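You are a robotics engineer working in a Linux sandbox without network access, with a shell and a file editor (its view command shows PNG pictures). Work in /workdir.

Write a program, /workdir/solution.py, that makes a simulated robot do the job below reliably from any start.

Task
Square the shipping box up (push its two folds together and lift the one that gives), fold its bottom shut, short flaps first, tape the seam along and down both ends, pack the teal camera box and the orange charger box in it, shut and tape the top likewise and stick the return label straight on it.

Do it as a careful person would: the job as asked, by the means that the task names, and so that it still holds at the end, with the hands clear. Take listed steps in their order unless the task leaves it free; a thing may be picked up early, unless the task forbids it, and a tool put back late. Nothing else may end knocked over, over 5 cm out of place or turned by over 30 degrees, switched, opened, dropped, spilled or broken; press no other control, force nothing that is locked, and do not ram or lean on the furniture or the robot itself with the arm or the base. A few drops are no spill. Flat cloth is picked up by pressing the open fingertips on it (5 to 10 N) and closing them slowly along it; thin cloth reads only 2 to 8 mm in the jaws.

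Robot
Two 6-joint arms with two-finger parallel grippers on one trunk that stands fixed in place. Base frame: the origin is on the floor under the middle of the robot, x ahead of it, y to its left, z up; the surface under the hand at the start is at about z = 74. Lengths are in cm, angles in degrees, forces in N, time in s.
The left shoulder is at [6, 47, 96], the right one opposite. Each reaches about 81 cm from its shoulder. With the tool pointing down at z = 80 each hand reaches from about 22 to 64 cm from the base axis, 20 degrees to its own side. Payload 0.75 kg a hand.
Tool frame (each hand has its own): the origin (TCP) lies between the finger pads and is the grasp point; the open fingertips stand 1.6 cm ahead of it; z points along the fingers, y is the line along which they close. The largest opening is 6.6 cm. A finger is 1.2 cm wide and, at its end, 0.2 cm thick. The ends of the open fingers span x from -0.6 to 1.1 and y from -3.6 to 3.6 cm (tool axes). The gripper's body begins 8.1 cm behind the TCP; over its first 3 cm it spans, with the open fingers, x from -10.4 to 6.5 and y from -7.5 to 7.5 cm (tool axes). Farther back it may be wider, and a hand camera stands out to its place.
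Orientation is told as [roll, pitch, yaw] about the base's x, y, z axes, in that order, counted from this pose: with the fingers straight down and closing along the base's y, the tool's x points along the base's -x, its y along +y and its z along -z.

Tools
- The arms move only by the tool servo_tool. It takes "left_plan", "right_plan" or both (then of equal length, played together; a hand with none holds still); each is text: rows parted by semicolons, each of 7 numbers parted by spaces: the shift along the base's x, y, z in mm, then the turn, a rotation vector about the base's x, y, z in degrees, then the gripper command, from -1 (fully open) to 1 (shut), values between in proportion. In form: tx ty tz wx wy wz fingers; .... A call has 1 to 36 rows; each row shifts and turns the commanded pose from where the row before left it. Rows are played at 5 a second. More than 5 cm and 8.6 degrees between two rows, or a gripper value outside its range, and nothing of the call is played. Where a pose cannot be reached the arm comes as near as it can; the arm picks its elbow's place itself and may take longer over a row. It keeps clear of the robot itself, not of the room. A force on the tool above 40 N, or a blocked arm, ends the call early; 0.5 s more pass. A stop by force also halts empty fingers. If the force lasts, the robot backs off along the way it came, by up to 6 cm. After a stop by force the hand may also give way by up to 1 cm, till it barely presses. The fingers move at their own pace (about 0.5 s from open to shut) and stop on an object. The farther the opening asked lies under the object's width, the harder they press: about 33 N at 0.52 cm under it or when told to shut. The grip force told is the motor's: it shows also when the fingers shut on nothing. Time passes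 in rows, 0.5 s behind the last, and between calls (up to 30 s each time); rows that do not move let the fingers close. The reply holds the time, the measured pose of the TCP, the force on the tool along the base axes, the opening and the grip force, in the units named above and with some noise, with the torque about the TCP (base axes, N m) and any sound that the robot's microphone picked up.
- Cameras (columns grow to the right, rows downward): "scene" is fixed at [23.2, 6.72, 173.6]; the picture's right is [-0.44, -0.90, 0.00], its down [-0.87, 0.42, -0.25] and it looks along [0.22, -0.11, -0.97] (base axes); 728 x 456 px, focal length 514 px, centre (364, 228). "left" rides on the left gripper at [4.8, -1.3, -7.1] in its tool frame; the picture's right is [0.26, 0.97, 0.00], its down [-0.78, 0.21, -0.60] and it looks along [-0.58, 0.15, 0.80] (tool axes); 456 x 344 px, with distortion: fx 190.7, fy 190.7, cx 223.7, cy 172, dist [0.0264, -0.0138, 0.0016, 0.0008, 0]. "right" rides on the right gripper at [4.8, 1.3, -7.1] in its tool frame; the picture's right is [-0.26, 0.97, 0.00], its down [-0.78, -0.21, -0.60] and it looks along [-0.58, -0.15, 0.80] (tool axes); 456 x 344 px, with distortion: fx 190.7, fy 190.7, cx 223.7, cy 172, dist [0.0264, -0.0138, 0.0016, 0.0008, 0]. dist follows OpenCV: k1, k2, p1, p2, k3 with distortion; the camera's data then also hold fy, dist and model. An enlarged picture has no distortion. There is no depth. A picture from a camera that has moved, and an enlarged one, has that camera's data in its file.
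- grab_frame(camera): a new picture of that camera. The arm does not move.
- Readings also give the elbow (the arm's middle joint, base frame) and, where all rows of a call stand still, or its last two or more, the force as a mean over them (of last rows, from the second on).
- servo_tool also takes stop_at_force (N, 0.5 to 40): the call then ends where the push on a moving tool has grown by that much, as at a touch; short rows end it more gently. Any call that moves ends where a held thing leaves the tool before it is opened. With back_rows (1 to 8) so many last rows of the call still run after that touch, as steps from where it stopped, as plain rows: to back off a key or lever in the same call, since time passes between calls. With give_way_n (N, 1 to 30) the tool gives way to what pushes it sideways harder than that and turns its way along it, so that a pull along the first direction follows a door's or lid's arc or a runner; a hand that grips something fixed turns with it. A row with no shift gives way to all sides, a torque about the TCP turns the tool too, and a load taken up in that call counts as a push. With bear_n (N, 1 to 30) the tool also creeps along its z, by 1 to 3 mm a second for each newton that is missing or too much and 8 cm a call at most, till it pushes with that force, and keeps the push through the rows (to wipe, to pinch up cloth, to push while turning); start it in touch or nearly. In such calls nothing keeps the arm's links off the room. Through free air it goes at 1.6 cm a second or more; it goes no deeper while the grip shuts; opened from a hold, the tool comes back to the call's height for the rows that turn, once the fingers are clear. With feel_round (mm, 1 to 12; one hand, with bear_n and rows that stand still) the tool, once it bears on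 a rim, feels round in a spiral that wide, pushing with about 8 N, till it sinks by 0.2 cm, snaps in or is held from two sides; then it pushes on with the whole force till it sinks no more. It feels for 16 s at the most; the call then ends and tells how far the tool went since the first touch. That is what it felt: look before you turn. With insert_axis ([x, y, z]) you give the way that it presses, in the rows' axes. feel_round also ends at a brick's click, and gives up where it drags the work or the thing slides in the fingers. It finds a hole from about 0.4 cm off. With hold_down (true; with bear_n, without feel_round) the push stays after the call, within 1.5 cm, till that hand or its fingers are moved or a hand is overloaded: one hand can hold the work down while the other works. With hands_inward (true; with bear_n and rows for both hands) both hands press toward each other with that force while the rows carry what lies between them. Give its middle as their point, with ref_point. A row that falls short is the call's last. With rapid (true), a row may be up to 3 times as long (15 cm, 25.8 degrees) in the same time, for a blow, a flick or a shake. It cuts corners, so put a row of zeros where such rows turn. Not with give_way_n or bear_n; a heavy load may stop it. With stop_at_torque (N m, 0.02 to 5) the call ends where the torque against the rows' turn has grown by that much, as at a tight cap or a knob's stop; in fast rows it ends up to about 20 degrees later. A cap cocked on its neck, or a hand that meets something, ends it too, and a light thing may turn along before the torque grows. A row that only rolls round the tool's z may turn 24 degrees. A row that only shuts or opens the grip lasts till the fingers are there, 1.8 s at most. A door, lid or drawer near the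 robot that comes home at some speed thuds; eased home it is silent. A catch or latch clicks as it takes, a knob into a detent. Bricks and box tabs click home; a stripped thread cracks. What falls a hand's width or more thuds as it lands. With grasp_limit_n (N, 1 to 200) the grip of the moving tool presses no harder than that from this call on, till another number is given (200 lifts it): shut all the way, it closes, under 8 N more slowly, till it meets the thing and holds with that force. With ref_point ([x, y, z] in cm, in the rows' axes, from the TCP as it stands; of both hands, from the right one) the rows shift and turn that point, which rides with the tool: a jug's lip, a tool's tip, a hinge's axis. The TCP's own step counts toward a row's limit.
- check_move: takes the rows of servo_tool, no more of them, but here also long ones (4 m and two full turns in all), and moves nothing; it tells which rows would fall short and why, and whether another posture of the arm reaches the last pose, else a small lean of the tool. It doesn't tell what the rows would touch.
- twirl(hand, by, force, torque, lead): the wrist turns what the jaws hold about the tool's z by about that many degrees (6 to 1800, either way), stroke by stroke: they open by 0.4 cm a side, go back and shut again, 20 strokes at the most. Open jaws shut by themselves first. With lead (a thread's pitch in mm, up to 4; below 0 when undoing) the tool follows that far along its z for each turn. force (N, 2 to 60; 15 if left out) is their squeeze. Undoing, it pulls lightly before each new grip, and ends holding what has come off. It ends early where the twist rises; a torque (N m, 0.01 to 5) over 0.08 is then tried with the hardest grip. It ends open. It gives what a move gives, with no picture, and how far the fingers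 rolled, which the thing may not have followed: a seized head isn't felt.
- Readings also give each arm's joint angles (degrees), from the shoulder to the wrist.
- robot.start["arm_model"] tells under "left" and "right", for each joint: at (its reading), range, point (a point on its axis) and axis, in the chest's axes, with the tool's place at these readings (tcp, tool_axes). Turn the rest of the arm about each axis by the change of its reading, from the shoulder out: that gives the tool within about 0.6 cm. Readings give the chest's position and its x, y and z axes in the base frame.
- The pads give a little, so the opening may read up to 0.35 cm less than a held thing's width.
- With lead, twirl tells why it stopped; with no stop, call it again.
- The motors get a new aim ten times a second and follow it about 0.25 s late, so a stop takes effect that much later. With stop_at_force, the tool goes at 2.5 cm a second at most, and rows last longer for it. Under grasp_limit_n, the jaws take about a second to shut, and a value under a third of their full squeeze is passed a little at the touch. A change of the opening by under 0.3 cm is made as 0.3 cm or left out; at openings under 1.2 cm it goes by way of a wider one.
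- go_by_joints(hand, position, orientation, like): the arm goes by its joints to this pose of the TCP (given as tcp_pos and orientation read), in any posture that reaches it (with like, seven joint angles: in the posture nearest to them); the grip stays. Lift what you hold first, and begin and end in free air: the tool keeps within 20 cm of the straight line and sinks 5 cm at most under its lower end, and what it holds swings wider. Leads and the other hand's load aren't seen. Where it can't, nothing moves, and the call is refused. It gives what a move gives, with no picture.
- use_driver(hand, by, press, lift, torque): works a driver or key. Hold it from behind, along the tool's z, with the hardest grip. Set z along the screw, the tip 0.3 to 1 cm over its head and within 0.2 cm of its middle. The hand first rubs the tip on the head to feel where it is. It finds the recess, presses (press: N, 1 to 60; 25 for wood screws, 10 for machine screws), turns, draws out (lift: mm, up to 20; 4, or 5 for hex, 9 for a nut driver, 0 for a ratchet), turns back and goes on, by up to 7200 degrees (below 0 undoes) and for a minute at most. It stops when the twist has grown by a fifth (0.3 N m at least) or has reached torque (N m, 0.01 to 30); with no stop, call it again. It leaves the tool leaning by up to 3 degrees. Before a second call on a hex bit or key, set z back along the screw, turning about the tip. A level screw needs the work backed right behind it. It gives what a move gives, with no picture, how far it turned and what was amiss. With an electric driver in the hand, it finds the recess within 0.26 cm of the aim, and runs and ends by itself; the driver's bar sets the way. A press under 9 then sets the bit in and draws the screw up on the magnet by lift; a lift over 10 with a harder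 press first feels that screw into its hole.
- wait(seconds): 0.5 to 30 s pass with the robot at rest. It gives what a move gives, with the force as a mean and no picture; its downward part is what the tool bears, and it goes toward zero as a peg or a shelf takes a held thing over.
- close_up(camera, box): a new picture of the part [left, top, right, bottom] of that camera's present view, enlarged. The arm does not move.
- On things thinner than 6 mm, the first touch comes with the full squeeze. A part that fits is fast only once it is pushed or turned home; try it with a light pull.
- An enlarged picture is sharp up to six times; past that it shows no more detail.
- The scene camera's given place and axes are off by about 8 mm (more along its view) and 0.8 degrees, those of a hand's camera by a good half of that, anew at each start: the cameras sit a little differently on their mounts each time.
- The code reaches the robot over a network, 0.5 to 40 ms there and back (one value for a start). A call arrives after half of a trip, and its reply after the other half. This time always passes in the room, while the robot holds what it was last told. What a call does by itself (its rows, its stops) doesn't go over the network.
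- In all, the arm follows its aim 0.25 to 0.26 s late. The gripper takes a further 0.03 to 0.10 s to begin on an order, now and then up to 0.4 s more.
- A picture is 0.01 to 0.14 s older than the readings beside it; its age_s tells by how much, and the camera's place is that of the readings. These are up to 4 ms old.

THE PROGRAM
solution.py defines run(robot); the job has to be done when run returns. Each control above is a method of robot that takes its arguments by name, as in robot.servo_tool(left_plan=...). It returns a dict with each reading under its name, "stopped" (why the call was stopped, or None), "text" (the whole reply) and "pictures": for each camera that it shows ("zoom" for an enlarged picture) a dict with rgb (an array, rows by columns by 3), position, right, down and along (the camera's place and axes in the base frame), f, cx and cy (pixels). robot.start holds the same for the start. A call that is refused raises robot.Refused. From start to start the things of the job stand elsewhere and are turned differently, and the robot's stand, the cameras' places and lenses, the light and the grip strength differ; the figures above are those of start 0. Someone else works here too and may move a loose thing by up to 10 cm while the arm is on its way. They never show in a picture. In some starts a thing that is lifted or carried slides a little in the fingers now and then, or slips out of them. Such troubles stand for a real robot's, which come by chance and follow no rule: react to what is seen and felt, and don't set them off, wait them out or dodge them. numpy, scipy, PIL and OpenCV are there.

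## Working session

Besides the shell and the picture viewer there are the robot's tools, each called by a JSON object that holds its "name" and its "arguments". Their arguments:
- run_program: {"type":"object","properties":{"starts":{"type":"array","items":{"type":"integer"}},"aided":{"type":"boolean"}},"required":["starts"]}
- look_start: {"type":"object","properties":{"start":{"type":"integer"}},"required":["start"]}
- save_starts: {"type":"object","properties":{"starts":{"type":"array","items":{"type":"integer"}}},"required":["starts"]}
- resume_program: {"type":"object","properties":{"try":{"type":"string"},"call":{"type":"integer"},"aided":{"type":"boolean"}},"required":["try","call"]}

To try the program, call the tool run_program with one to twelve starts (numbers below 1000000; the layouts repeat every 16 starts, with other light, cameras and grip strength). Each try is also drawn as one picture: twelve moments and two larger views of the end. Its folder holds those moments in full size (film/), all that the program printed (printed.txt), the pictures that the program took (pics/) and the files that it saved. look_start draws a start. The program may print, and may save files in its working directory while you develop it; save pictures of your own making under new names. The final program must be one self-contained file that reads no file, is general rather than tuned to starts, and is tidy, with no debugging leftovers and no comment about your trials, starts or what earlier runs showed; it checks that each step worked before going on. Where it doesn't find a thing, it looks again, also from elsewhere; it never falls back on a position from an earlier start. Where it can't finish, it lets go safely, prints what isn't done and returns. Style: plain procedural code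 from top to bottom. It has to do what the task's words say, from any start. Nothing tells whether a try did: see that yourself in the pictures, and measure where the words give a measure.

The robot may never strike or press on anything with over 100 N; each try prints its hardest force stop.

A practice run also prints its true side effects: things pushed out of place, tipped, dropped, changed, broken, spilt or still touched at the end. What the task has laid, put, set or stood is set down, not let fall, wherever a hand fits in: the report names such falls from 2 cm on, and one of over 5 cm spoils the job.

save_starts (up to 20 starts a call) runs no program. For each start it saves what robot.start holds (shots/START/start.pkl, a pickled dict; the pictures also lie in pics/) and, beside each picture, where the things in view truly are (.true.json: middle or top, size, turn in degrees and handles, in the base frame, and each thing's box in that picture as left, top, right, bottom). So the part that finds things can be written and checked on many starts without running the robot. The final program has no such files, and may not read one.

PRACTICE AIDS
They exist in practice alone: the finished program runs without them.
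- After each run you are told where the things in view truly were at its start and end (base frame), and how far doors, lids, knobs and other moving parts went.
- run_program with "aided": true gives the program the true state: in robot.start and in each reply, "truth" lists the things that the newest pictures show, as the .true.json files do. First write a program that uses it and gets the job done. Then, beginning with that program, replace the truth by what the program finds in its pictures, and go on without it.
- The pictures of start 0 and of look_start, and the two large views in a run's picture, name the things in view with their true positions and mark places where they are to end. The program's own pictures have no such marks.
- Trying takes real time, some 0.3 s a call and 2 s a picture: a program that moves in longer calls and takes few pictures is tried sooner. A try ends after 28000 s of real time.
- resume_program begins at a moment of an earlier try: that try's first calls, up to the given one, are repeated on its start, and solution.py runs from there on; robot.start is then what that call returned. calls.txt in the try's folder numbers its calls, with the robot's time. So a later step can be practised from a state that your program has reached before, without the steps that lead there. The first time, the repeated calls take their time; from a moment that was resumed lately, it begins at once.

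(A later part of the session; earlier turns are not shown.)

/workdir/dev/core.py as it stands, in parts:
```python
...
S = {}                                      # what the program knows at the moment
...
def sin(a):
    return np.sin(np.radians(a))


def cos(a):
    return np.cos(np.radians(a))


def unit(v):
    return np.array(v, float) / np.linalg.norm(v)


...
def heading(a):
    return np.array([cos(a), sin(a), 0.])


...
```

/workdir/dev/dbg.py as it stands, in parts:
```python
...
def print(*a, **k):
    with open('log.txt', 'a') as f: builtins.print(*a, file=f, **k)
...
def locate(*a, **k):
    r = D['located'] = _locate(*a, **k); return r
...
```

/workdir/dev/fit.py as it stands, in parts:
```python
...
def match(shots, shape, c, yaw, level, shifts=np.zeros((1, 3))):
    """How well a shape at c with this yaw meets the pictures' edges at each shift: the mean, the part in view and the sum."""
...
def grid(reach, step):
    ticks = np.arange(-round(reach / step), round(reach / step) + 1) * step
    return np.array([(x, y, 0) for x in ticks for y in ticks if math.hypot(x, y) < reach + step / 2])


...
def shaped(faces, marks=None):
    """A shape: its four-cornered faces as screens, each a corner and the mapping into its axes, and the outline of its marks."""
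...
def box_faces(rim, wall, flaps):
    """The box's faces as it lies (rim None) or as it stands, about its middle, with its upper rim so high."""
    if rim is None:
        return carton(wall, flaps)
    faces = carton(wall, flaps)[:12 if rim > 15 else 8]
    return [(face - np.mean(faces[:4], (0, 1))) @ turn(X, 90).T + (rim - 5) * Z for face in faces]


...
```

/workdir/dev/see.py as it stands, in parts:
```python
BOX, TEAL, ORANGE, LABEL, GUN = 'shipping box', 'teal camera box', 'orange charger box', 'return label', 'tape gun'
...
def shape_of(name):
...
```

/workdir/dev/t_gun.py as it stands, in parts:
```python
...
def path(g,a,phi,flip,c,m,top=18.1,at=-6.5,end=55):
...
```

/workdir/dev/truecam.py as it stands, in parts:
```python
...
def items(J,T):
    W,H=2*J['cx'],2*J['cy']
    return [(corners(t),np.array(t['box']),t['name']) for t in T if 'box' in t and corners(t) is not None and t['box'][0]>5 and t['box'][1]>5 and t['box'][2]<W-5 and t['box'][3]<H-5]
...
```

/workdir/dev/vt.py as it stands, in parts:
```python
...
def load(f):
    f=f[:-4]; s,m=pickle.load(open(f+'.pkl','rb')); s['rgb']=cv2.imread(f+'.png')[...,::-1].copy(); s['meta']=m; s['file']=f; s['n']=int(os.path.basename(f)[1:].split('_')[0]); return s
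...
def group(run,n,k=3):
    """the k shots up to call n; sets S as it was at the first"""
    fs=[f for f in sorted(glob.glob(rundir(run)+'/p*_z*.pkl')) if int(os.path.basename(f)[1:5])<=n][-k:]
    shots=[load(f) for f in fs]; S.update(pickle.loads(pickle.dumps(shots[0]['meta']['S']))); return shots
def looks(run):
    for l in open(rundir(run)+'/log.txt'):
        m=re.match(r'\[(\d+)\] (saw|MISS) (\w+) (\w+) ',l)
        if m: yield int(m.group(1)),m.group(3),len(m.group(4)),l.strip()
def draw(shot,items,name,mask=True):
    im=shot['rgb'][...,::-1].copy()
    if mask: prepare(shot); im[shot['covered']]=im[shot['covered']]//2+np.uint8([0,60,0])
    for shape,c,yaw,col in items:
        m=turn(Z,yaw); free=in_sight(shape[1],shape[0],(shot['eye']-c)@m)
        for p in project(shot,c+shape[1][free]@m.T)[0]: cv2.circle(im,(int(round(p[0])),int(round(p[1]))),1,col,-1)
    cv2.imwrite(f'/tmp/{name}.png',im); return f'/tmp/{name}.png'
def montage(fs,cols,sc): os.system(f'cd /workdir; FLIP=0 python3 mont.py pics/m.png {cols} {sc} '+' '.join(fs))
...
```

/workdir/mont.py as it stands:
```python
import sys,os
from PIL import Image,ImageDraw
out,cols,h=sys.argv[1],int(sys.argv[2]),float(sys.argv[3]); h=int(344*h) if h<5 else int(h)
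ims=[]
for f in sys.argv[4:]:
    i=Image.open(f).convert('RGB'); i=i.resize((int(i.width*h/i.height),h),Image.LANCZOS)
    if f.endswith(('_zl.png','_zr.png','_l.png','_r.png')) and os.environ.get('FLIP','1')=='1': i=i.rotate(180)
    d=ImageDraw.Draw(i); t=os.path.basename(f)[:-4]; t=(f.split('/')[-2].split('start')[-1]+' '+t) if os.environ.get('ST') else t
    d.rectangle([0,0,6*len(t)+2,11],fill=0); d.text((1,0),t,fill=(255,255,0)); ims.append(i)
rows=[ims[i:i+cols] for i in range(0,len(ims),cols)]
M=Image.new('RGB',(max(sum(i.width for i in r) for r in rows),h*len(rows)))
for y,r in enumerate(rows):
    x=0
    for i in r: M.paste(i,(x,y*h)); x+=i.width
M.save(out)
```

```bash
cd /workdir; ./t 112_start4 180 218; ./t 112_start14 166 180
```

```text
181 push_folds:1066 |L p=41.5 8.9 76.4 e=-0.1 -0.0 -0.2 F=-3 2 4 w=0.0 |R p=48.0 -34.4 77.1 e=-0.2 -0.1 -0.2 F=1 -1 4 w=6.55  ||42.8 -4.6 74.2 y-82 t0 bK=-85 wL=12
182 touch:1068 |L p=41.4 8.9 76.1 e=-0.1 0.0 -0.2 F=-6 6 5 w=0.0  
183 touch:1068 |L p=41.6 8.8 75.9 e=0.0 -0.1 -0.2 F=-4 4 4 w=0.0  
184 touch:1068 |L p=41.6 8.8 75.7 e=0.0 -0.1 -0.1 F=-5 5 4 w=0.0  
185 touch:1068 |L p=41.5 8.8 75.5 e=-0.1 -0.0 -0.1 F=-7 6 6 w=0.0  
186 touch:1068 |L p=41.6 8.7 75.5 e=0.0 -0.2 0.2 F=-9 9 12 w=0.0  
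187 touch:1068 |L p=41.6 8.7 75.5 e=0.0 -0.2 0.0 F=-6 4 2 w=0.0  
188 push_folds:1069 |R p=47.7 -33.4 75.7 e=-0.4 -0.1 -0.1 F=-5 -2 7 w=6.52  
189 push_folds:1071 |L p=42.1 7.2 75.5 e=0.3 0.2 -0.0 F=-12 15 8 w=0.0 |R p=47.7 -31.4 79.4 e=0.1 -0.7 -0.5 F=-1 -7 -5 w=6.55  ||43.1 -5.0 74.2 y-82 t0 bK=-85 wL=25
190 push_folds:1071 |L p=42.2 7.0 75.5 e=0.2 1.5 0.0 F=-0 1 3 w=0.0 |R p=48.0 -30.6 83.4 e=0.7 -2.7 -2.7 F=1 -2 2 w=6.55  ||43.2 -5.1 74.7 y-82 t3 bK=-85 wL=32
191 let_go:364 |L p=42.1 9.1 88.6 e=0.5 -0.1 0.7 F=-0 -0 -7 w=0.0 |R p=47.9 -30.3 83.3 e=-0.1 0.2 -0.1 F=-1 -0 3 w=6.55  ||42.5 -3.7 74.2 y-88 t0 bK=-84 wL=10
192 let_go:364 |R p=48.0 -30.2 96.3 e=0.1 0.2 0.0 F=3 1 -6 w=6.55  
193 park:324 |L p=46.0 31.0 121.5 e=0.3 -0.3 1.3 F=8 -3 3 w=0.0 |R p=36.9 -37.7 111.3 e=-0.1 0.4 0.3 F=8 2 3 w=6.55  ||42.5 -3.7 74.2 y-88 t0 bK=-84
194 swing:877 |L p=33.4 26.1 116.9 e=0.3 -0.3 1.0 F=2 -1 2 w=0.0  
195 swing:877 |R p=35.4 -32.3 112.4 e=-0.0 0.4 0.3 F=7 2 5 w=6.55  
196 views:878  
200 swing:1064 |R p=41.5 -30.1 116.8 e=-0.2 0.3 0.3 F=-4 0 -1 w=6.55  
201 swing:1064 |L p=43.9 29.7 119.9 e=0.1 -0.4 1.2 F=2 -2 2 w=0.0  
202 ready:1064 |L p=42.8 11.9 92.4 e=0.1 -0.5 1.1 F=-10 6 -1 w=0.0 |R p=44.0 -33.4 87.6 e=-0.2 0.3 0.3 F=1 0 4 w=6.55  ||42.5 -3.7 74.2 y-88 t0 bK=-84 wL=10
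203 trim:1064  
205 push_folds:1066 |L p=42.8 10.2 76.5 e=0.1 0.3 -0.0 F=-7 5 4 w=0.0 |R p=44.3 -33.8 77.3 e=0.1 -0.0 -0.0 F=2 -0 4 w=6.55  
206 touch:1068 |L p=42.8 10.3 76.2 e=0.1 0.3 -0.1 F=-6 5 5 w=0.0  
207 touch:1068 |L p=42.9 10.1 76.1 e=0.2 0.1 0.0 F=-4 4 5 w=0.0  
208 touch:1068 |L p=42.9 10.1 75.8 e=0.2 0.2 0.0 F=-4 4 4 w=0.0  
209 touch:1068 |L p=42.8 10.1 75.6 e=0.1 0.2 0.0 F=-9 6 5 w=0.0  
210 touch:1068 |L p=42.9 10.1 75.5 e=0.2 0.2 0.2 F=-8 7 7 w=0.0  
211 touch:1068 |L p=42.9 10.1 75.5 e=0.2 0.1 0.4 F=-12 10 10 w=0.0  
212 touch:1068 |L p=42.9 10.0 75.5 e=0.2 0.1 0.0 F=3 -1 -5 w=0.0  
213 push_folds:1069 |R p=44.3 -32.7 75.8 e=0.1 0.0 -0.0 F=-6 -1 4 w=6.55  
214 push_folds:1071 |L p=43.2 8.5 75.5 e=0.4 0.5 0.0 F=-10 13 3 w=0.0 |R p=44.4 -30.5 79.6 e=0.3 -0.4 -0.3 F=-1 -6 -5 w=6.59  ||42.9 -3.7 74.2 y-89 t0 bK=-83 wL=24
215 push_folds:1071 |L p=43.6 8.1 75.5 e=0.8 1.6 0.0 F=-18 26 16 w=0.0 |R p=44.6 -27.5 86.3 e=0.6 -0.2 0.2 F=-8 -12 5 w=6.55  ||43.1 -4.2 74.2 y-90 t0 bK=-84 wL=53
216 push_folds:1071 |L p=43.9 7.9 75.4 e=1.1 3.2 0.1 F=-4 3 2 w=0.0 |R p=45.0 -26.2 88.0 e=1.1 -3.5 -1.5 F=9 2 4 w=6.55  ||43.3 -4.6 74.2 y-91 t0 bK=-88 wL=63
166 touch:1068 |L p=41.3 9.8 75.9 e=-0.2 0.2 -0.3 F=-6 5 5 w=0.0 |R p=48.8 -33.4 77.2 e=-0.1 0.1 -0.2 F=2 0 3 w=6.57  ||44.2 -3.5 74.2 y-80 t0 bK=-86 wL=13
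167 touch:1068 |L p=41.5 9.7 75.8 e=0.0 0.0 -0.1 F=-5 4 4 w=0.0  
168 touch:1068 |L p=41.5 9.7 75.5 e=-0.0 0.1 -0.2 F=-5 4 5 w=0.0  
169 touch:1068 |L p=41.4 9.7 75.3 e=-0.0 0.1 -0.1 F=-6 5 5 w=0.0  
170 touch:1068 |L p=41.5 9.6 75.2 e=0.0 0.0 0.0 F=-6 6 5 w=0.0  
171 touch:1068 |L p=41.5 9.6 75.2 e=0.1 -0.0 0.3 F=-9 8 12 w=0.0  
172 touch:1068 |L p=41.5 9.5 75.2 e=0.1 -0.1 0.1 F=-1 1 -2 w=0.0  
173 push_folds:1069 |R p=48.4 -32.3 75.7 e=-0.4 0.2 -0.2 F=-6 -1 6 w=6.57  
174 push_folds:1071 |L p=42.1 8.0 75.2 e=0.3 0.3 0.0 F=-10 13 6 w=0.0 |R p=48.3 -30.1 79.5 e=-0.0 -0.3 -0.5 F=1 -5 -5 w=6.57  ||44.4 -3.6 74.2 y-80 t0 bK=-86 wL=26
175 push_folds:1071 |L p=42.8 7.0 75.2 e=0.8 0.7 0.0 F=-9 15 11 w=0.0 |R p=47.6 -26.7 85.6 e=-0.2 0.3 -0.6 F=-1 -4 -4 w=6.57  ||44.3 -4.9 74.2 y-85 t1 bK=-86 wL=58
176 push_folds:1071 |L p=43.1 6.4 75.1 e=0.8 1.9 0.1 F=-3 2 1 w=0.0 |R p=47.4 -24.8 87.5 e=0.4 -2.2 -2.2 F=13 7 -2 w=6.57  ||44.3 -5.7 74.3 y-86 t0 bK=-83 wL=70
177 let_go:364 |L p=42.9 8.9 88.0 e=0.7 -0.0 0.7 F=1 1 -8 w=0.0 |R p=47.4 -24.8 87.5 e=-0.0 -0.0 -0.0 F=11 5 -1 w=6.57  ||44.7 -1.5 81.5 y-81 t30 bK=-83 wL=69
178 let_go:364 |R p=47.3 -22.9 101.3 e=-0.0 0.9 1.0 F=2 1 -5 w=6.57  ||48.5 -2.3 85.8 y-58 t64 bK=-83 wL=32
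179 park:324 |L p=47.0 30.0 125.0 e=0.2 -0.4 1.4 F=1 -2 -4 w=0.0 |R p=31.9 -43.2 111.7 e=-0.1 0.7 1.4 F=8 3 3 w=6.57 thud ||51.0 0.1 74.2 y-56 t0 bK=-83
180 swing:877 |L p=33.6 26.1 117.1 e=0.5 -0.4 1.4 F=-2 1 -2 w=0.0  
```

```bash
cd /workdir; ./t 112_start11 243 258 | cut -c1-210; ./t 112_start11 376 404 | cut -c1-230
```

```text
243 touch:1068 |L p=41.3 6.4 75.3 e=0.1 0.1 0.0 F=-7 8 8 w=0.0 |R p=46.4 -37.1 77.2 e=-0.1 -0.0 -0.1 F=-0 -0 4 w=6.59  ||43.1 -7.3 74.2 y-83 t0 bK=-89 wL=13
244 touch:1068 |L p=41.4 6.4 75.3 e=0.2 0.0 0.3 F=-9 10 9 w=0.0  
245 touch:1068 |L p=41.4 6.3 75.3 e=0.2 -0.0 0.5 F=-10 11 14 w=0.0  
246 touch:1068 |L p=41.4 6.3 75.3 e=0.2 0.0 0.0 F=2 -1 -4 w=0.0  
247 push_folds:1069 |R p=46.1 -35.7 75.7 e=-0.2 0.3 -0.1 F=0 -0 4 w=6.59  
248 push_folds:1071 |L p=41.7 4.7 75.4 e=0.3 0.3 0.0 F=-7 11 4 w=0.0 |R p=45.9 -33.3 79.6 e=-0.1 0.1 -0.4 F=-1 -5 -6 w=6.59  ||43.2 -7.2 74.2 y-83 t0 bK=-89 wL=27
249 push_folds:1071 |L p=42.4 3.9 75.3 e=0.8 0.8 0.0 F=-10 17 9 w=0.0 |R p=45.5 -30.2 85.7 e=-0.2 0.3 -0.4 F=-0 -4 -4 w=6.59  ||42.9 -8.4 74.5 y-88 t1 bK=-93 wL=55
250 push_folds:1071 |L p=42.8 2.0 75.2 e=1.0 0.9 0.1 F=-2 9 6 w=0.0 |R p=44.9 -25.6 89.3 e=-0.3 0.5 -0.3 F=-9 -10 1 w=6.59  ||42.6 -10.5 74.8 y-92 t3 bK=-88 wL=84
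251 push_folds:1071 |L p=43.1 1.5 75.1 e=1.2 1.1 0.1 F=-3 13 10 w=0.0 |R p=44.9 -24.5 89.7 e=-0.0 -0.0 -0.3 F=-10 -13 2 w=6.59  ||42.4 -13.8 75.4 y-93 t4 bK=-88 wL=101
252 push_folds:1079  ||42.4 -14.0 75.4 y-94 t4 bK=-88 wL=102
253 push_folds:1080 |R p=46.1 -33.1 81.4 e=0.1 -0.0 0.1 F=3 0 4 w=6.59  ||42.5 -11.0 74.2 y-90 t0 bK=-87 wL=57
254 push_folds:1081 |L p=40.0 18.0 88.7 e=0.2 0.3 -0.5 F=8 -5 -4 w=0.0 |R p=46.5 -37.1 89.1 e=0.0 -0.1 -0.2 F=1 0 -6 w=6.59  ||42.5 -11.0 74.2 y-90 t0 bK=-87 wL=46
255 peer:886 |L p=45.6 28.2 124.4 e=0.1 0.2 -0.0 F=-1 -1 -4 w=0.0  
256 peer:886 |L p=33.0 25.8 116.9 e=0.2 0.2 0.2 F=3 -1 2 w=0.0  
257 peer:886 |R p=40.9 -34.8 113.8 e=-0.1 0.1 0.2 F=6 2 5 w=6.59  
258 peer:886 |R p=35.8 -33.6 112.0 e=-0.1 0.1 0.2 F=8 4 5 w=6.59  
376 pinch_long_flaps:1214 |L p=40.7 9.3 92.5 e=0.1 -0.1 -0.1 F=-7 4 4 w=0.23 |R p=39.7 -13.7 97.4 e=0.5 0.0 -0.1 F=1 2 6 w=0.23  ||38.9 -13.4 87.1 y-20 t90 bK=-85 bL=94 bR=94 wL=88
377 pinch_long_flaps:1214 |L p=37.0 3.2 92.7 e=0.1 -0.1 0.1 F=3 -0 4 w=0.23 |R p=42.0 -19.4 97.4 e=0.4 0.1 -0.1 F=3 4 6 w=0.23  ||41.1 -19.3 87.1 y-6 t90 bF=-2 bK=-84 bL=84 bR=92 wL=88
378 shut_bottom:1217 |R p=42.7 -16.1 96.7 e=0.7 -0.3 0.3 F=-6 -14 -1 w=0.25  ||41.5 -19.5 87.4 y-6 t91 bF=34 bK=-83 bL=86 bR=92 wL=90
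379 shut_bottom:1218 |R p=39.1 -14.8 102.6 e=0.3 0.2 -0.5 F=1 1 -6 w=4.56  ||41.2 -19.4 87.1 y-6 t90 bF=13 bK=-84 bL=84 bR=92 tK=2 wL=89
380 ready:1219 |R p=36.1 -50.6 113.4 e=0.4 -0.1 -0.1 F=7 3 6 w=4.56  
381 ready:1219 |R p=50.7 -38.0 128.2 e=0.1 -0.1 0.1 F=0 -1 0 w=4.56  
382 ready:1219  
383 ready:1219 |R p=35.9 -22.2 124.0 e=-0.1 -0.1 0.2 F=3 1 -4 w=4.56  
384 ready:1219 |R p=38.0 -26.1 105.9 e=-0.3 0.1 0.0 F=1 0 4 w=4.56  
385 ready:1219  
386 push_long_flap:1219 |R p=39.1 -19.4 99.7 e=0.1 0.0 0.2 F=-8 -3 0 w=0.0  
387 push_long_flap:1219 |R p=40.6 -16.0 97.8 e=0.4 -0.1 0.4 F=-8 -8 6 w=0.0  ||42.2 -19.4 87.1 y-6 t90 bF=45 bK=-84 bL=85 bR=92 tK=2 wL=92
388 push_long_flap:1219 |R p=42.0 -14.9 93.8 e=0.6 -0.1 0.4 F=1 -1 16 w=0.0  ||42.3 -19.4 87.1 y-6 t90 bF=90 bK=-84 bL=90 bR=92 tK=2 wL=92
389 shut_bottom:1217 |L p=36.6 -1.8 97.6 e=0.2 -0.1 0.1 F=-8 15 -4 w=0.23  ||42.3 -19.5 87.1 y-6 t90 bF=90 bK=-6 bL=90 bR=92 wL=92
390 shut_bottom:1218 |L p=36.1 5.9 101.1 e=0.3 -0.1 -0.3 F=8 -9 -0 w=4.45  ||42.3 -19.6 87.1 y-6 t90 bF=90 bK=-37 bL=90 bR=92 wL=92
391 ready:1219 |L p=44.6 29.2 121.0 e=-0.1 -0.1 0.1 F=1 -1 -4 w=4.45  
392 ready:1219 |L p=35.7 21.1 131.8 e=-0.2 0.0 0.1 F=1 -2 1 w=4.45  
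393 ready:1219 |L p=41.9 9.7 98.9 e=-0.2 -0.2 0.2 F=-0 2 4 w=4.45  
394 ready:1219  
395 push_long_flap:1219 |L p=41.5 4.1 96.1 e=0.1 0.1 -0.1 F=-1 1 -5 w=0.0  
396 push_long_flap:1219 |L p=41.3 0.7 98.7 e=0.2 0.3 -0.4 F=-1 3 -5 w=0.0  ||42.3 -19.7 87.1 y-6 t90 bF=90 bK=-18 bL=90 bR=92 tF=2 wL=92
397 push_long_flap:1219 |L p=36.8 -6.8 93.8 e=0.0 -0.1 0.4 F=4 -4 16 w=0.0  ||42.3 -19.8 87.1 y-6 t90 bF=90 bK=90 bL=90 bR=92 tF=3 wL=92
398 hold_seam:1220 |L p=36.6 -10.7 93.7 e=0.2 0.1 0.3 F=-2 4 20 w=0.0  ||42.2 -21.2 87.0 y-6 t89 bF=90 bK=90 bL=91 bR=92 tF=12 wL=92
399 hold_seam:1220 |R p=41.0 -22.9 103.2 e=0.3 -0.1 -0.2 F=1 0 -6 w=0.0  ||42.2 -20.8 87.0 y-6 t90 bF=53 bK=90 bL=91 bR=92 tF=10 tK=2 wL=92
400 see:1637 |R p=38.8 -23.0 123.5 e=0.3 0.1 -0.1 F=1 1 -5 w=0.0  ||42.2 -20.8 87.1 y-6 t90 bF=53 bK=90 bL=91 bR=92 tF=9 tK=2 wL=92
401 see:1637 |R p=36.1 -30.1 113.7 e=0.3 0.1 0.2 F=6 0 0 w=0.0  
402 see:1637  
```

```bash
cd /workdir; cat > /tmp/a.py <<'E'
exec(open('/workdir/dev/vt.py').read())
sh=group('112_start3',232,3)
S['box']=dict(rim=18.1,wall=76,flaps=(0,0,-73,0)); S['at'][BOX]=(np.array([38.0,-4.6,S['table']]),91)
fs=[draw(s,[(shape_of(BOX),*S['at'][BOX],(0,0,255))],'o%d'%i,False) for i,s in enumerate(sh)]
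print(locate(sh,shape_of(BOX),*S['at'][BOX],1.5,3), S['table'])
for s in sh: print(s['camera'],match([s],shape_of(BOX),*S['at'][BOX],2)[0])
montage(fs,2,.95)
E
python3 /tmp/a.py
```

```text
(array([38.  , -4.15, 74.1 ]), np.float64(91.0), np.float64(0.1473542195978421), np.float64(0.9035752125614541)) 74.1
scene [0.14]
left [0.14]
right [0.14]
```

View /workdir/pics/m.png

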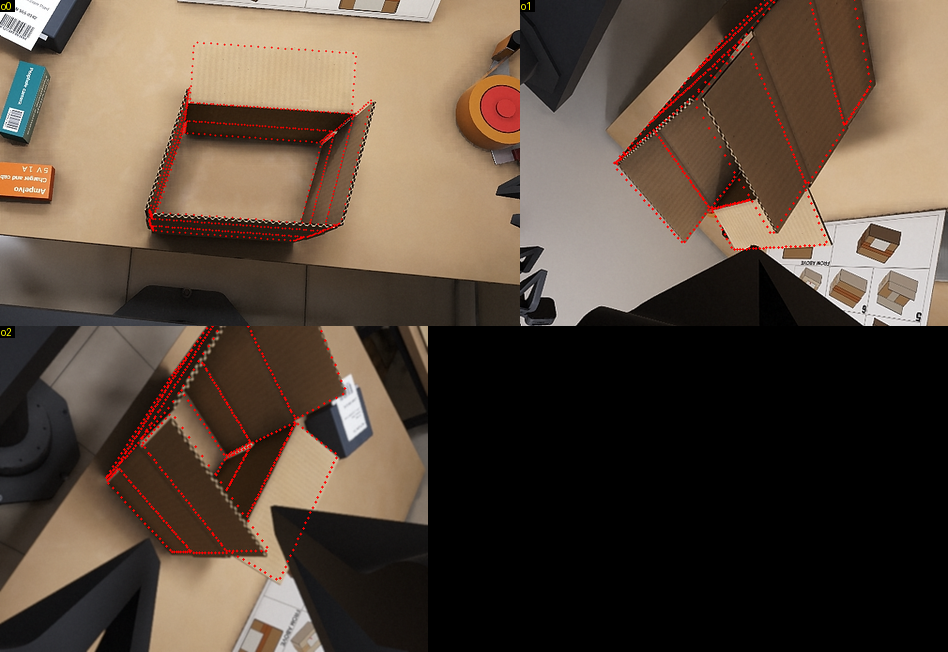

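```bash
cd /workdir; cat > dev/t_v6.py <<'E'
exec(open('/workdir/dev/vt.py').read())
def truth_state(shot):
    T=shot['meta']['truth'] or {}
    if BOX not in T: return None
    t=T[BOX]; now={''.join(w[0] if w!='back' else 'K' for w in n.split()[2:]):v['now'] for n,v in T.items() if 'now' in v}
    w=now.get('lw'); 
    if w is None: w=now.get('rw',now.get('Kw'))
    if w is None: return None
    w=max(abs(w),3.2); yaw=t['yaw']+180; c=np.array(t['centre'],float); c[2]=S['table']
    fl=tuple(now.get(k,0) for k in ('fbf','lbf','Kbf','rbf'))
    if t['tilt']<10: return c,yaw,dict(rim=None,wall=w,flaps=fl)
    return c+8.05*(heading(yaw-90)*sin(w)-heading(yaw)*cos(w)),yaw,dict(rim=18.1,wall=w,flaps=fl)
def nohinge(box):
    faces=box_faces(**box); sc,p,ways=shaped(faces)
    if not box['rim']: return sc,p,ways
    keep=np.ones(len(p),bool); angles=(*box['flaps'],0,0,0,0)
    for f,a in zip(faces[4:],angles):
        if abs(a)<25:
            d=p-f[0]; e=unit(f[1]-f[0]); keep&=~((np.linalg.norm(d-np.outer(d@e,e),axis=1)<.1))
    return sc,p[keep],ways[keep]
if __name__=='__main__':
  for d in sorted(glob.glob('/workdir/runs/11[012]*')):
    r=os.path.basename(d); last=None
    for n,what,k,l in looks(r):
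        if what=='shipping' and k<=3:
            shots=group(r,n,k); ts=truth_state(shots[-1])
            if ts is None or not ts[2]['rim'] and ts[2]['wall']<8: continue
            c,yaw,box=ts; out=''
            for shape in (shaped(box_faces(**box)),nohinge(box))[:2 if box['rim'] else 1]:
                c1,y1,q,seen=locate(shots,shape,c,yaw,1.5,3); g=grid(8,.3); far=np.linalg.norm(g,axis=1)>2
                t=[match(shots,shape,c1,y1,lv,g)[0] for lv in (0,1,2)]
                out+=' | '+' '.join('%.2f/%.2f'%(x[~far].max(),x[far].max()) for x in t)
            print(r[:3],r[9:],n,'S' if box['rim'] else 'L',int(box['wall']),[int(a) for a in box['flaps']],out)
E
python3 - <<'E'
import pickle,glob
f=sorted(glob.glob('/workdir/runs/112_start11/p0404*.pkl'))[0]
T=pickle.load(open(f,'rb'))[1]['truth']
print([(n,t.get('now')) for n,t in T.items()])
E
time python3 dev/t_v6.py
```

```text
[('shipping box', None), ('teal camera box', None), ('shipping box inside', None), ('orange charger box', None), ('return label', None), ('shipping box left bottom flap', 90.7), ('shipping box back bottom flap', 90.4), ('shipping box left wall', 92.2), ('shipping box front bottom flap', 53.4), ('shipping box back wall', 87.8), ('shipping box right bottom flap', 91.6), ('shipping box left top flap', -0.0), ('shipping box back top flap', 2.1), ('shipping box front top flap', 9.4), ('label feeder', None), ('shipping box leaflet', None)]
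110 0 125 L 178 [0, 0, 0, 0]  | 0.08/0.12 0.13/0.18 0.14/0.20
110 0 202 L 11 [0, 0, -82, 0]  | 0.14/0.09 0.24/0.14 0.29/0.16
110 0 233 L 62 [0, 0, -74, 0]  | 0.16/0.08 0.26/0.13 0.28/0.13
110 3 145 L 12 [0, 0, -88, 0]  | 0.15/0.10 0.24/0.14 0.26/0.15
110 3 177 L 71 [0, 0, -88, 0]  | 0.14/0.07 0.23/0.10 0.26/0.12
110 4 90 L 178 [0, 0, 0, 0]  | 0.09/0.13 0.14/0.19 0.14/0.21
110 4 162 L 12 [0, 0, -85, 0]  | 0.16/0.09 0.26/0.15 0.30/0.18
110 4 193 L 68 [0, 0, -76, 0]  | 0.15/0.07 0.24/0.11 0.27/0.12
110 7 197 L 12 [0, 0, -85, 0]  | 0.15/0.09 0.25/0.14 0.28/0.15
110 7 229 L 66 [0, 0, -74, 0]  | 0.15/0.07 0.25/0.11 0.27/0.12
111 11 198 L 13 [0, 0, -86, 0]  | 0.15/0.10 0.25/0.15 0.30/0.18
111 3 147 L 11 [0, 0, -88, 0]  | 0.15/0.10 0.24/0.14 0.27/0.16
111 4 90 L 178 [0, 0, 0, 0]  | 0.09/0.13 0.14/0.19 0.14/0.21
111 4 162 L 12 [0, 0, -86, 0]  | 0.15/0.09 0.26/0.15 0.30/0.18
112 11 232 L 13 [0, 0, -89, 0]  | 0.15/0.09 0.24/0.14 0.28/0.15
112 11 262 L 46 [0, 0, -86, 0]  | 0.15/0.09 0.24/0.13 0.27/0.14
112 11 294 L 78 [0, 0, -83, 0]  | 0.15/0.09 0.25/0.13 0.29/0.13
112 11 311 S 79 [0, 0, -83, 0]  | 0.11/0.09 0.17/0.12 0.19/0.13 | 0.18/0.09 0.30/0.15 0.33/0.17
112 11 328 S 84 [0, 0, -83, 0]  | 0.15/0.07 0.24/0.12 0.27/0.15 | 0.20/0.08 0.34/0.15 0.37/0.19
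112 11 349 S 89 [0, 13, -83, 14]  | 0.13/0.07 0.23/0.13 0.26/0.14 | 0.18/0.09 0.31/0.16 0.36/0.19
112 11 369 S 87 [-1, 94, -83, 95]  | 0.17/0.09 0.28/0.14 0.32/0.15 | 0.19/0.08 0.33/0.14 0.38/0.17
112 11 404 S 92 [53, 90, 90, 91]  | 0.19/0.13 0.30/0.19 0.32/0.20 | 0.20/0.13 0.32/0.19 0.34/0.21
112 11 412 S 89 [53, 87, 28, 91]  | 0.17/0.09 0.27/0.15 0.29/0.18 | 0.18/0.09 0.28/0.16 0.31/0.18
112 14 158 L 12 [0, 0, -85, 0]  | 0.14/0.08 0.24/0.13 0.26/0.15
112 14 185 L 156 [0, 0, -83, 0]  | 0.04/0.04 0.07/0.05 0.08/0.05
112 3 154 L 12 [0, 0, -86, 0]  | 0.15/0.10 0.24/0.15 0.26/0.15
112 3 181 L 28 [0, 0, -78, 0]  | 0.15/0.08 0.24/0.13 0.27/0.14
112 3 215 L 80 [0, 0, -75, 0]  | 0.15/0.07 0.23/0.10 0.24/0.10
112 3 232 S 74 [0, 0, -75, 0]  | 0.11/0.07 0.14/0.10 0.13/0.09 | 0.15/0.09 0.24/0.14 0.25/0.14
112 3 253 S 74 [0, 0, -75, 0]  | 0.11/0.07 0.14/0.10 0.13/0.10 | 0.15/0.08 0.24/0.13 0.25/0.14
112 3 284 S 83 [0, 0, -75, 0]  | 0.14/0.08 0.22/0.13 0.23/0.14 | 0.19/0.10 0.30/0.17 0.32/0.19
112 3 305 S 89 [0, 13, -75, 14]  | 0.13/0.08 0.22/0.13 0.23/0.13 | 0.18/0.09 0.29/0.15 0.32/0.16
112 3 325 S 87 [0, 86, -75, 90]  | 0.16/0.08 0.25/0.13 0.26/0.14 | 0.20/0.09 0.31/0.15 0.32/0.16
112 3 360 S 92 [90, 90, 87, 90]  | 0.17/0.11 0.23/0.16 0.22/0.15 | 0.18/0.12 0.26/0.16 0.25/0.17
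112 3 368 S 90 [53, 86, 27, 90]  | 0.15/0.10 0.20/0.13 0.20/0.13 | 0.16/0.10 0.23/0.15 0.24/0.16
112 4 102 L 178 [0, 0, 0, 0]  | 0.09/0.12 0.13/0.16 0.14/0.17
112 4 175 L 12 [0, 0, -85, 0]  | 0.16/0.09 0.27/0.16 0.31/0.19
112 4 199 L 169 [0, 0, -83, 0]  | 0.07/0.07 0.10/0.08 0.11/0.08
real	2m11.482s
user	2m4.046s
sys	0m6.697s
```

```bash
cd /workdir; cat dry.py
```

```text
#!/usr/bin/env python3
"""dry.py START... : kinematic dry run of solution.py (no physics)"""
import sys,os,pickle,json,copy,shutil,glob,numpy as np
from scipy.spatial.transform import Rotation as Rot
EDGE={0:(23,47.5,64),1:(32.7,42.6,75),2:(27.8,42,68),3:(27.5,50,68),4:(28,47,68),5:(27.5,52,68),6:(22.5,46,60),7:(27.6,42.5,68),8:(22,36.5,64),9:(22,47.6,56.3),10:(22.3,57,60),11:(27.5,45,68),12:(27,47,68),13:(31,45,70),14:(27,52,66),15:(22,47,60)}
FLATS={0:(41.5,-11.5,-90),1:(53.3,-15.1,-111),2:(46.9,-13.6,-74),3:(41.5,0,-70),4:(43.8,-8.9,-76),5:(45.8,-1.1,-107),6:(46.6,-10,-110),7:(51.6,-14.7,-86),8:(41.5,-21.5,-90),9:(36.7,-11.5,-85),10:(36.7,-3.7,-82),11:(46.4,-8.8,-97),12:(42.8,-7.9,-67),13:(49.8,-10.5,-94),14:(45.2,-8.2,-76),15:(39.2,-9.6,-105)}
GUNS={0:(44.5,-50.5,10),1:(53,-53.4,11),2:(48,-60.4,-7),3:(49.7,-45.2,17),4:(46.2,-54.1,12),5:(48.9,-42.8,-9),6:(43.8,-51.4,-3),7:(49.4,-52.8,5),8:(44.5,-60.5,10),9:(44.9,-47.1,1),10:(43.5,-44,10),11:(48,-52,0),12:(50.7,-53.4,19),13:(52,-52,5),14:(48.1,-48.6,-3),15:(45,-48.9,29)}
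H=('left','right')
G=np.array([[x,y,z] for x in(-10.4,-5,0,6.5) for y in(-2,2) for z in(-8.1,-11.1)]+[[x,y,z] for x in(-2,2) for y in(-7.5,-4,4,7.5) for z in(-8.1,-11.1)]+[[0,0,-15],[0,0,-20],[0,0,-4],[0,0,0]])
def dry(st):
    d=f'/tmp/dry_start{st}'; shutil.rmtree(d,ignore_errors=True); os.makedirs(d)
    start=pickle.load(open(f'/workdir/shots/{st%16}/start.pkl','rb'))
    T=json.load(open(f'/workdir/shots/{st%16}/pics/000_scene.true.json')); T={t['name']:t for t in (T if isinstance(T,list) else T['things'])}
    os.chdir(d); ns={}; exec(compile(open('/workdir/solution.py').read(),'solution.py','exec'),ns); S=ns['S']; ns['RESUME']=None
    W={}
    class R:
        class Refused(Exception): pass
        def __init__(s): s.start=start; s.q=None; s.t=0; s.w={h:6.6 for h in H}
        def setup(s):
            if s.q is None: s.q={h:np.delete(np.array(S['now'][h+'_joint angles'],float),2) for h in H}; s.p={h:copy.deepcopy(S['aim'][h]) for h in H}
            s.at=ns['where']()
        def warn(s,k,m):
            k=(s.at,k); W[k]=min(W.get(k,99),m)
        def pts(s,h):
            P,_,t,m=ns['chain'](h,s.q[h]); return t+G@m.T, np.linspace(P[2],P[3],7), t+np.array([[0,k*(s.w[h]/2+e),z] for k in(1,-1) for e,z in((.2,1.6),(1.5,-3))])@m.T
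        def chk(s,h):
            g,f,tips=s.pts(h); g2,f2,_=s.pts('left' if h=='right' else 'right'); h=h[0].upper()
            if g[:-2,2].min()<74.8: s.warn(h+' table',g[:-2,2].min()-74)
            a=np.vstack([g,f])
            if ((a[:,0]<17.8)&(a[:,2]<83)).any(): s.warn(h+' body',a[a[:,2]<83,0].min())
            dd=np.linalg.norm(a[:,None]-np.vstack([g2,f2])[None],axis=-1).min()
            if dd<2: s.warn(h+' other arm',dd)
            if a[:,1].min()<min(-66,GUNS[st%16][1]-16) and h=='R': s.warn('R wall',a[:,1].min())
            if 'at' not in S: return
            a=np.vstack([a,tips]); z=a[:,2]-74
            dd=(S['foot'](a[:,1])+.73*z-a[:,0])[z<22]
            if len(dd) and dd.min()<1: s.warn(h+' leaflet',dd.min())
            for n,top in ((ns['LABEL'],7.6),(ns['GUN'],5.6),(ns['TEAL'],4.2),(ns['ORANGE'],3.4)):
                if n==ns['GUN'] and ('gun' in s.at or 'tape' in s.at) or n==ns['LABEL'] and 'take_label' in s.at: continue
                if n in ns['SIZES'] and ('move_item' in s.at or S['at'][n][0][2]>74.3): continue
                dd=np.hypot(np.maximum(ns['apart'](a,n),0),np.maximum(z-top,0)).min()
                if n==ns['LABEL']:
                    c,u,v=ns['frame'](n); b=(a-c)@np.column_stack([u,v,[0,0,1]])
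                    ds=np.minimum(np.linalg.norm(np.maximum(np.abs(b-[2.9,0,3.75])-[5.3,5.9,3.75],0),axis=1),np.linalg.norm(np.maximum(np.abs(b-[0,0,7.5])-[5.7,3.8,.2],0),axis=1)+.5); dd=ds.min()
                    if dd<.8 and os.environ.get('V'): c,u,v=ns['frame'](); print(s.at,h,((a[ds.argmin()]-c)@np.column_stack([u,v,[0,0,1]])).round(1),round(dd,1))
                if dd<.8: s.warn(h+' '+n.split()[0 if n in ns['SIZES'] else 1],dd)
        def reply(s,text=''):
            r={'clock':s.t,'heard':'rip snap','stopped':None,'text':text}
            for h in H:
                _,_,p,m=ns['chain'](h,s.q[h]); F=np.zeros(3)
                r.update({h+'_tcp_pos':p.tolist(),h+'_orientation':Rot.from_matrix(m@ns['DOWN']).as_euler('xyz',degrees=True).tolist(),h+'_contact_force':F.tolist(),h+'_wrist_torque':[0,0,0],h+'_width':s.w[h],h+'_grasp_force':30,h+'_joint angles':np.insert(s.q[h],2,0).tolist()})
            return r
        def servo_tool(s,**k):
            s.setup(); rows={h:np.array([[float(x) for x in r.split()] for r in k[h+'_plan'].split(';')]) for h in H if h+'_plan' in k}
            for i in range(len(list(rows.values())[0])):
                s.t+=.2
                for h,r in rows.items():
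                    p,m=s.p[h]; s.p[h]=(p+r[i,:3]/10,Rot.from_rotvec(r[i,3:6],degrees=True).as_matrix()@m); s.w[h]=3.3*(1-r[i,6])
                    q=ns['solve'](h,*s.p[h],s.q[h])
                    if q is None or min((q-ns['LOWEST']).min(),(ns['HIGHEST']-q).min())<0: s.warn(h+' LIMIT'+('' if q is None else str(np.argmin(np.minimum(q-ns['LOWEST'],ns['HIGHEST']-q)))),ns['slack'](q))
                    if q is not None:
                        if np.abs(q-s.q[h]).max()>35: s.warn(h+' fast',-np.abs(q-s.q[h]).max())
                        s.q[h]=q
                    s.chk(h)
            s.t+=.5; return s.reply()
        def go_by_joints(s,hand,position,orientation,like):
            s.setup(); m=Rot.from_euler('xyz',orientation,degrees=True).as_matrix()@ns['DOWN']; s.p[hand]=(np.array(position),m)
            s.q[hand]=ns['solve'](hand,np.array(position),m,np.delete(np.array(like),2)); s.t+=2; return s.reply()
        def wait(s,seconds): s.setup(); s.t+=seconds; return s.reply()
        def close_up(s,camera,box): return {}
    def survey():
        P=lambda x,y,*_:np.array([x,y,74.]); e,l,f=EDGE[st%16]; tt=lambda n,a=0:(P(*T[n]['centre']),T[n]['yaw']+a)
        S.update(table=74.,found=set(),size=dict(ns['SIZES']),box=dict(rim=None,wall=3.2,flaps=(0,0,0,0)),foot=np.poly1d([0,f]),near=e); S['far left']=l
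        S['at']={ns['BOX']:(P(*FLATS[st%16]),FLATS[st%16][2]+180),ns['GUN']:(P(*GUNS[st%16]),GUNS[st%16][2]),ns['LABEL']:tt(ns['LABEL'],90),ns['TEAL']:tt(ns['TEAL']),ns['ORANGE']:tt(ns['ORANGE'])}
        ns['park'](*H)
    ns['JOB']=((survey,''),)+ns['JOB'][1:]; ns['survey']=survey
    def views(*a): yield []
    ns['views']=views; ns['find']=lambda *a:(S['box'].update(wall=np.float64(S['box']['wall'])),True)[1]; ns['still_there']=lambda *a:None; ns['mark']=lambda *a:None
    ns['touch']=lambda h,way=-ns['Z'],reach=4,step=.25:(ns['shift'](h,way*1.2),S['goal'][h][0])[1]
    ns['pinch']=lambda h,*a:ns['set_grip'](h,1.)
    ns['call']=ns['_call']
    exec(os.environ.get('PRE',''),ns)
    r=R(); _i=ns['init']; ns['init']=lambda rb:(_i(rb),r.setup()); ns['run'](r)
    L=open('log.txt').read().split('\n'); print('==',st,'t=%d'%r.t,' |'.join(l[6:] for l in L if l.startswith('  room')))
    print(''.join('  '+l[:200]+'\n' for l in L if l and not l.startswith(('  room','table','real'))),end='')
    by={}
    for (at,k),m in W.items(): k=(at if os.environ.get('V') else at.split(':')[0],k); by[k]=min(by.get(k,99),m)
    if by: print('   '+'; '.join(f"{at}: {k} {m:.1f}" for (at,k),m in by.items()))
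for a in sys.argv[1:]: dry(int(a))
```

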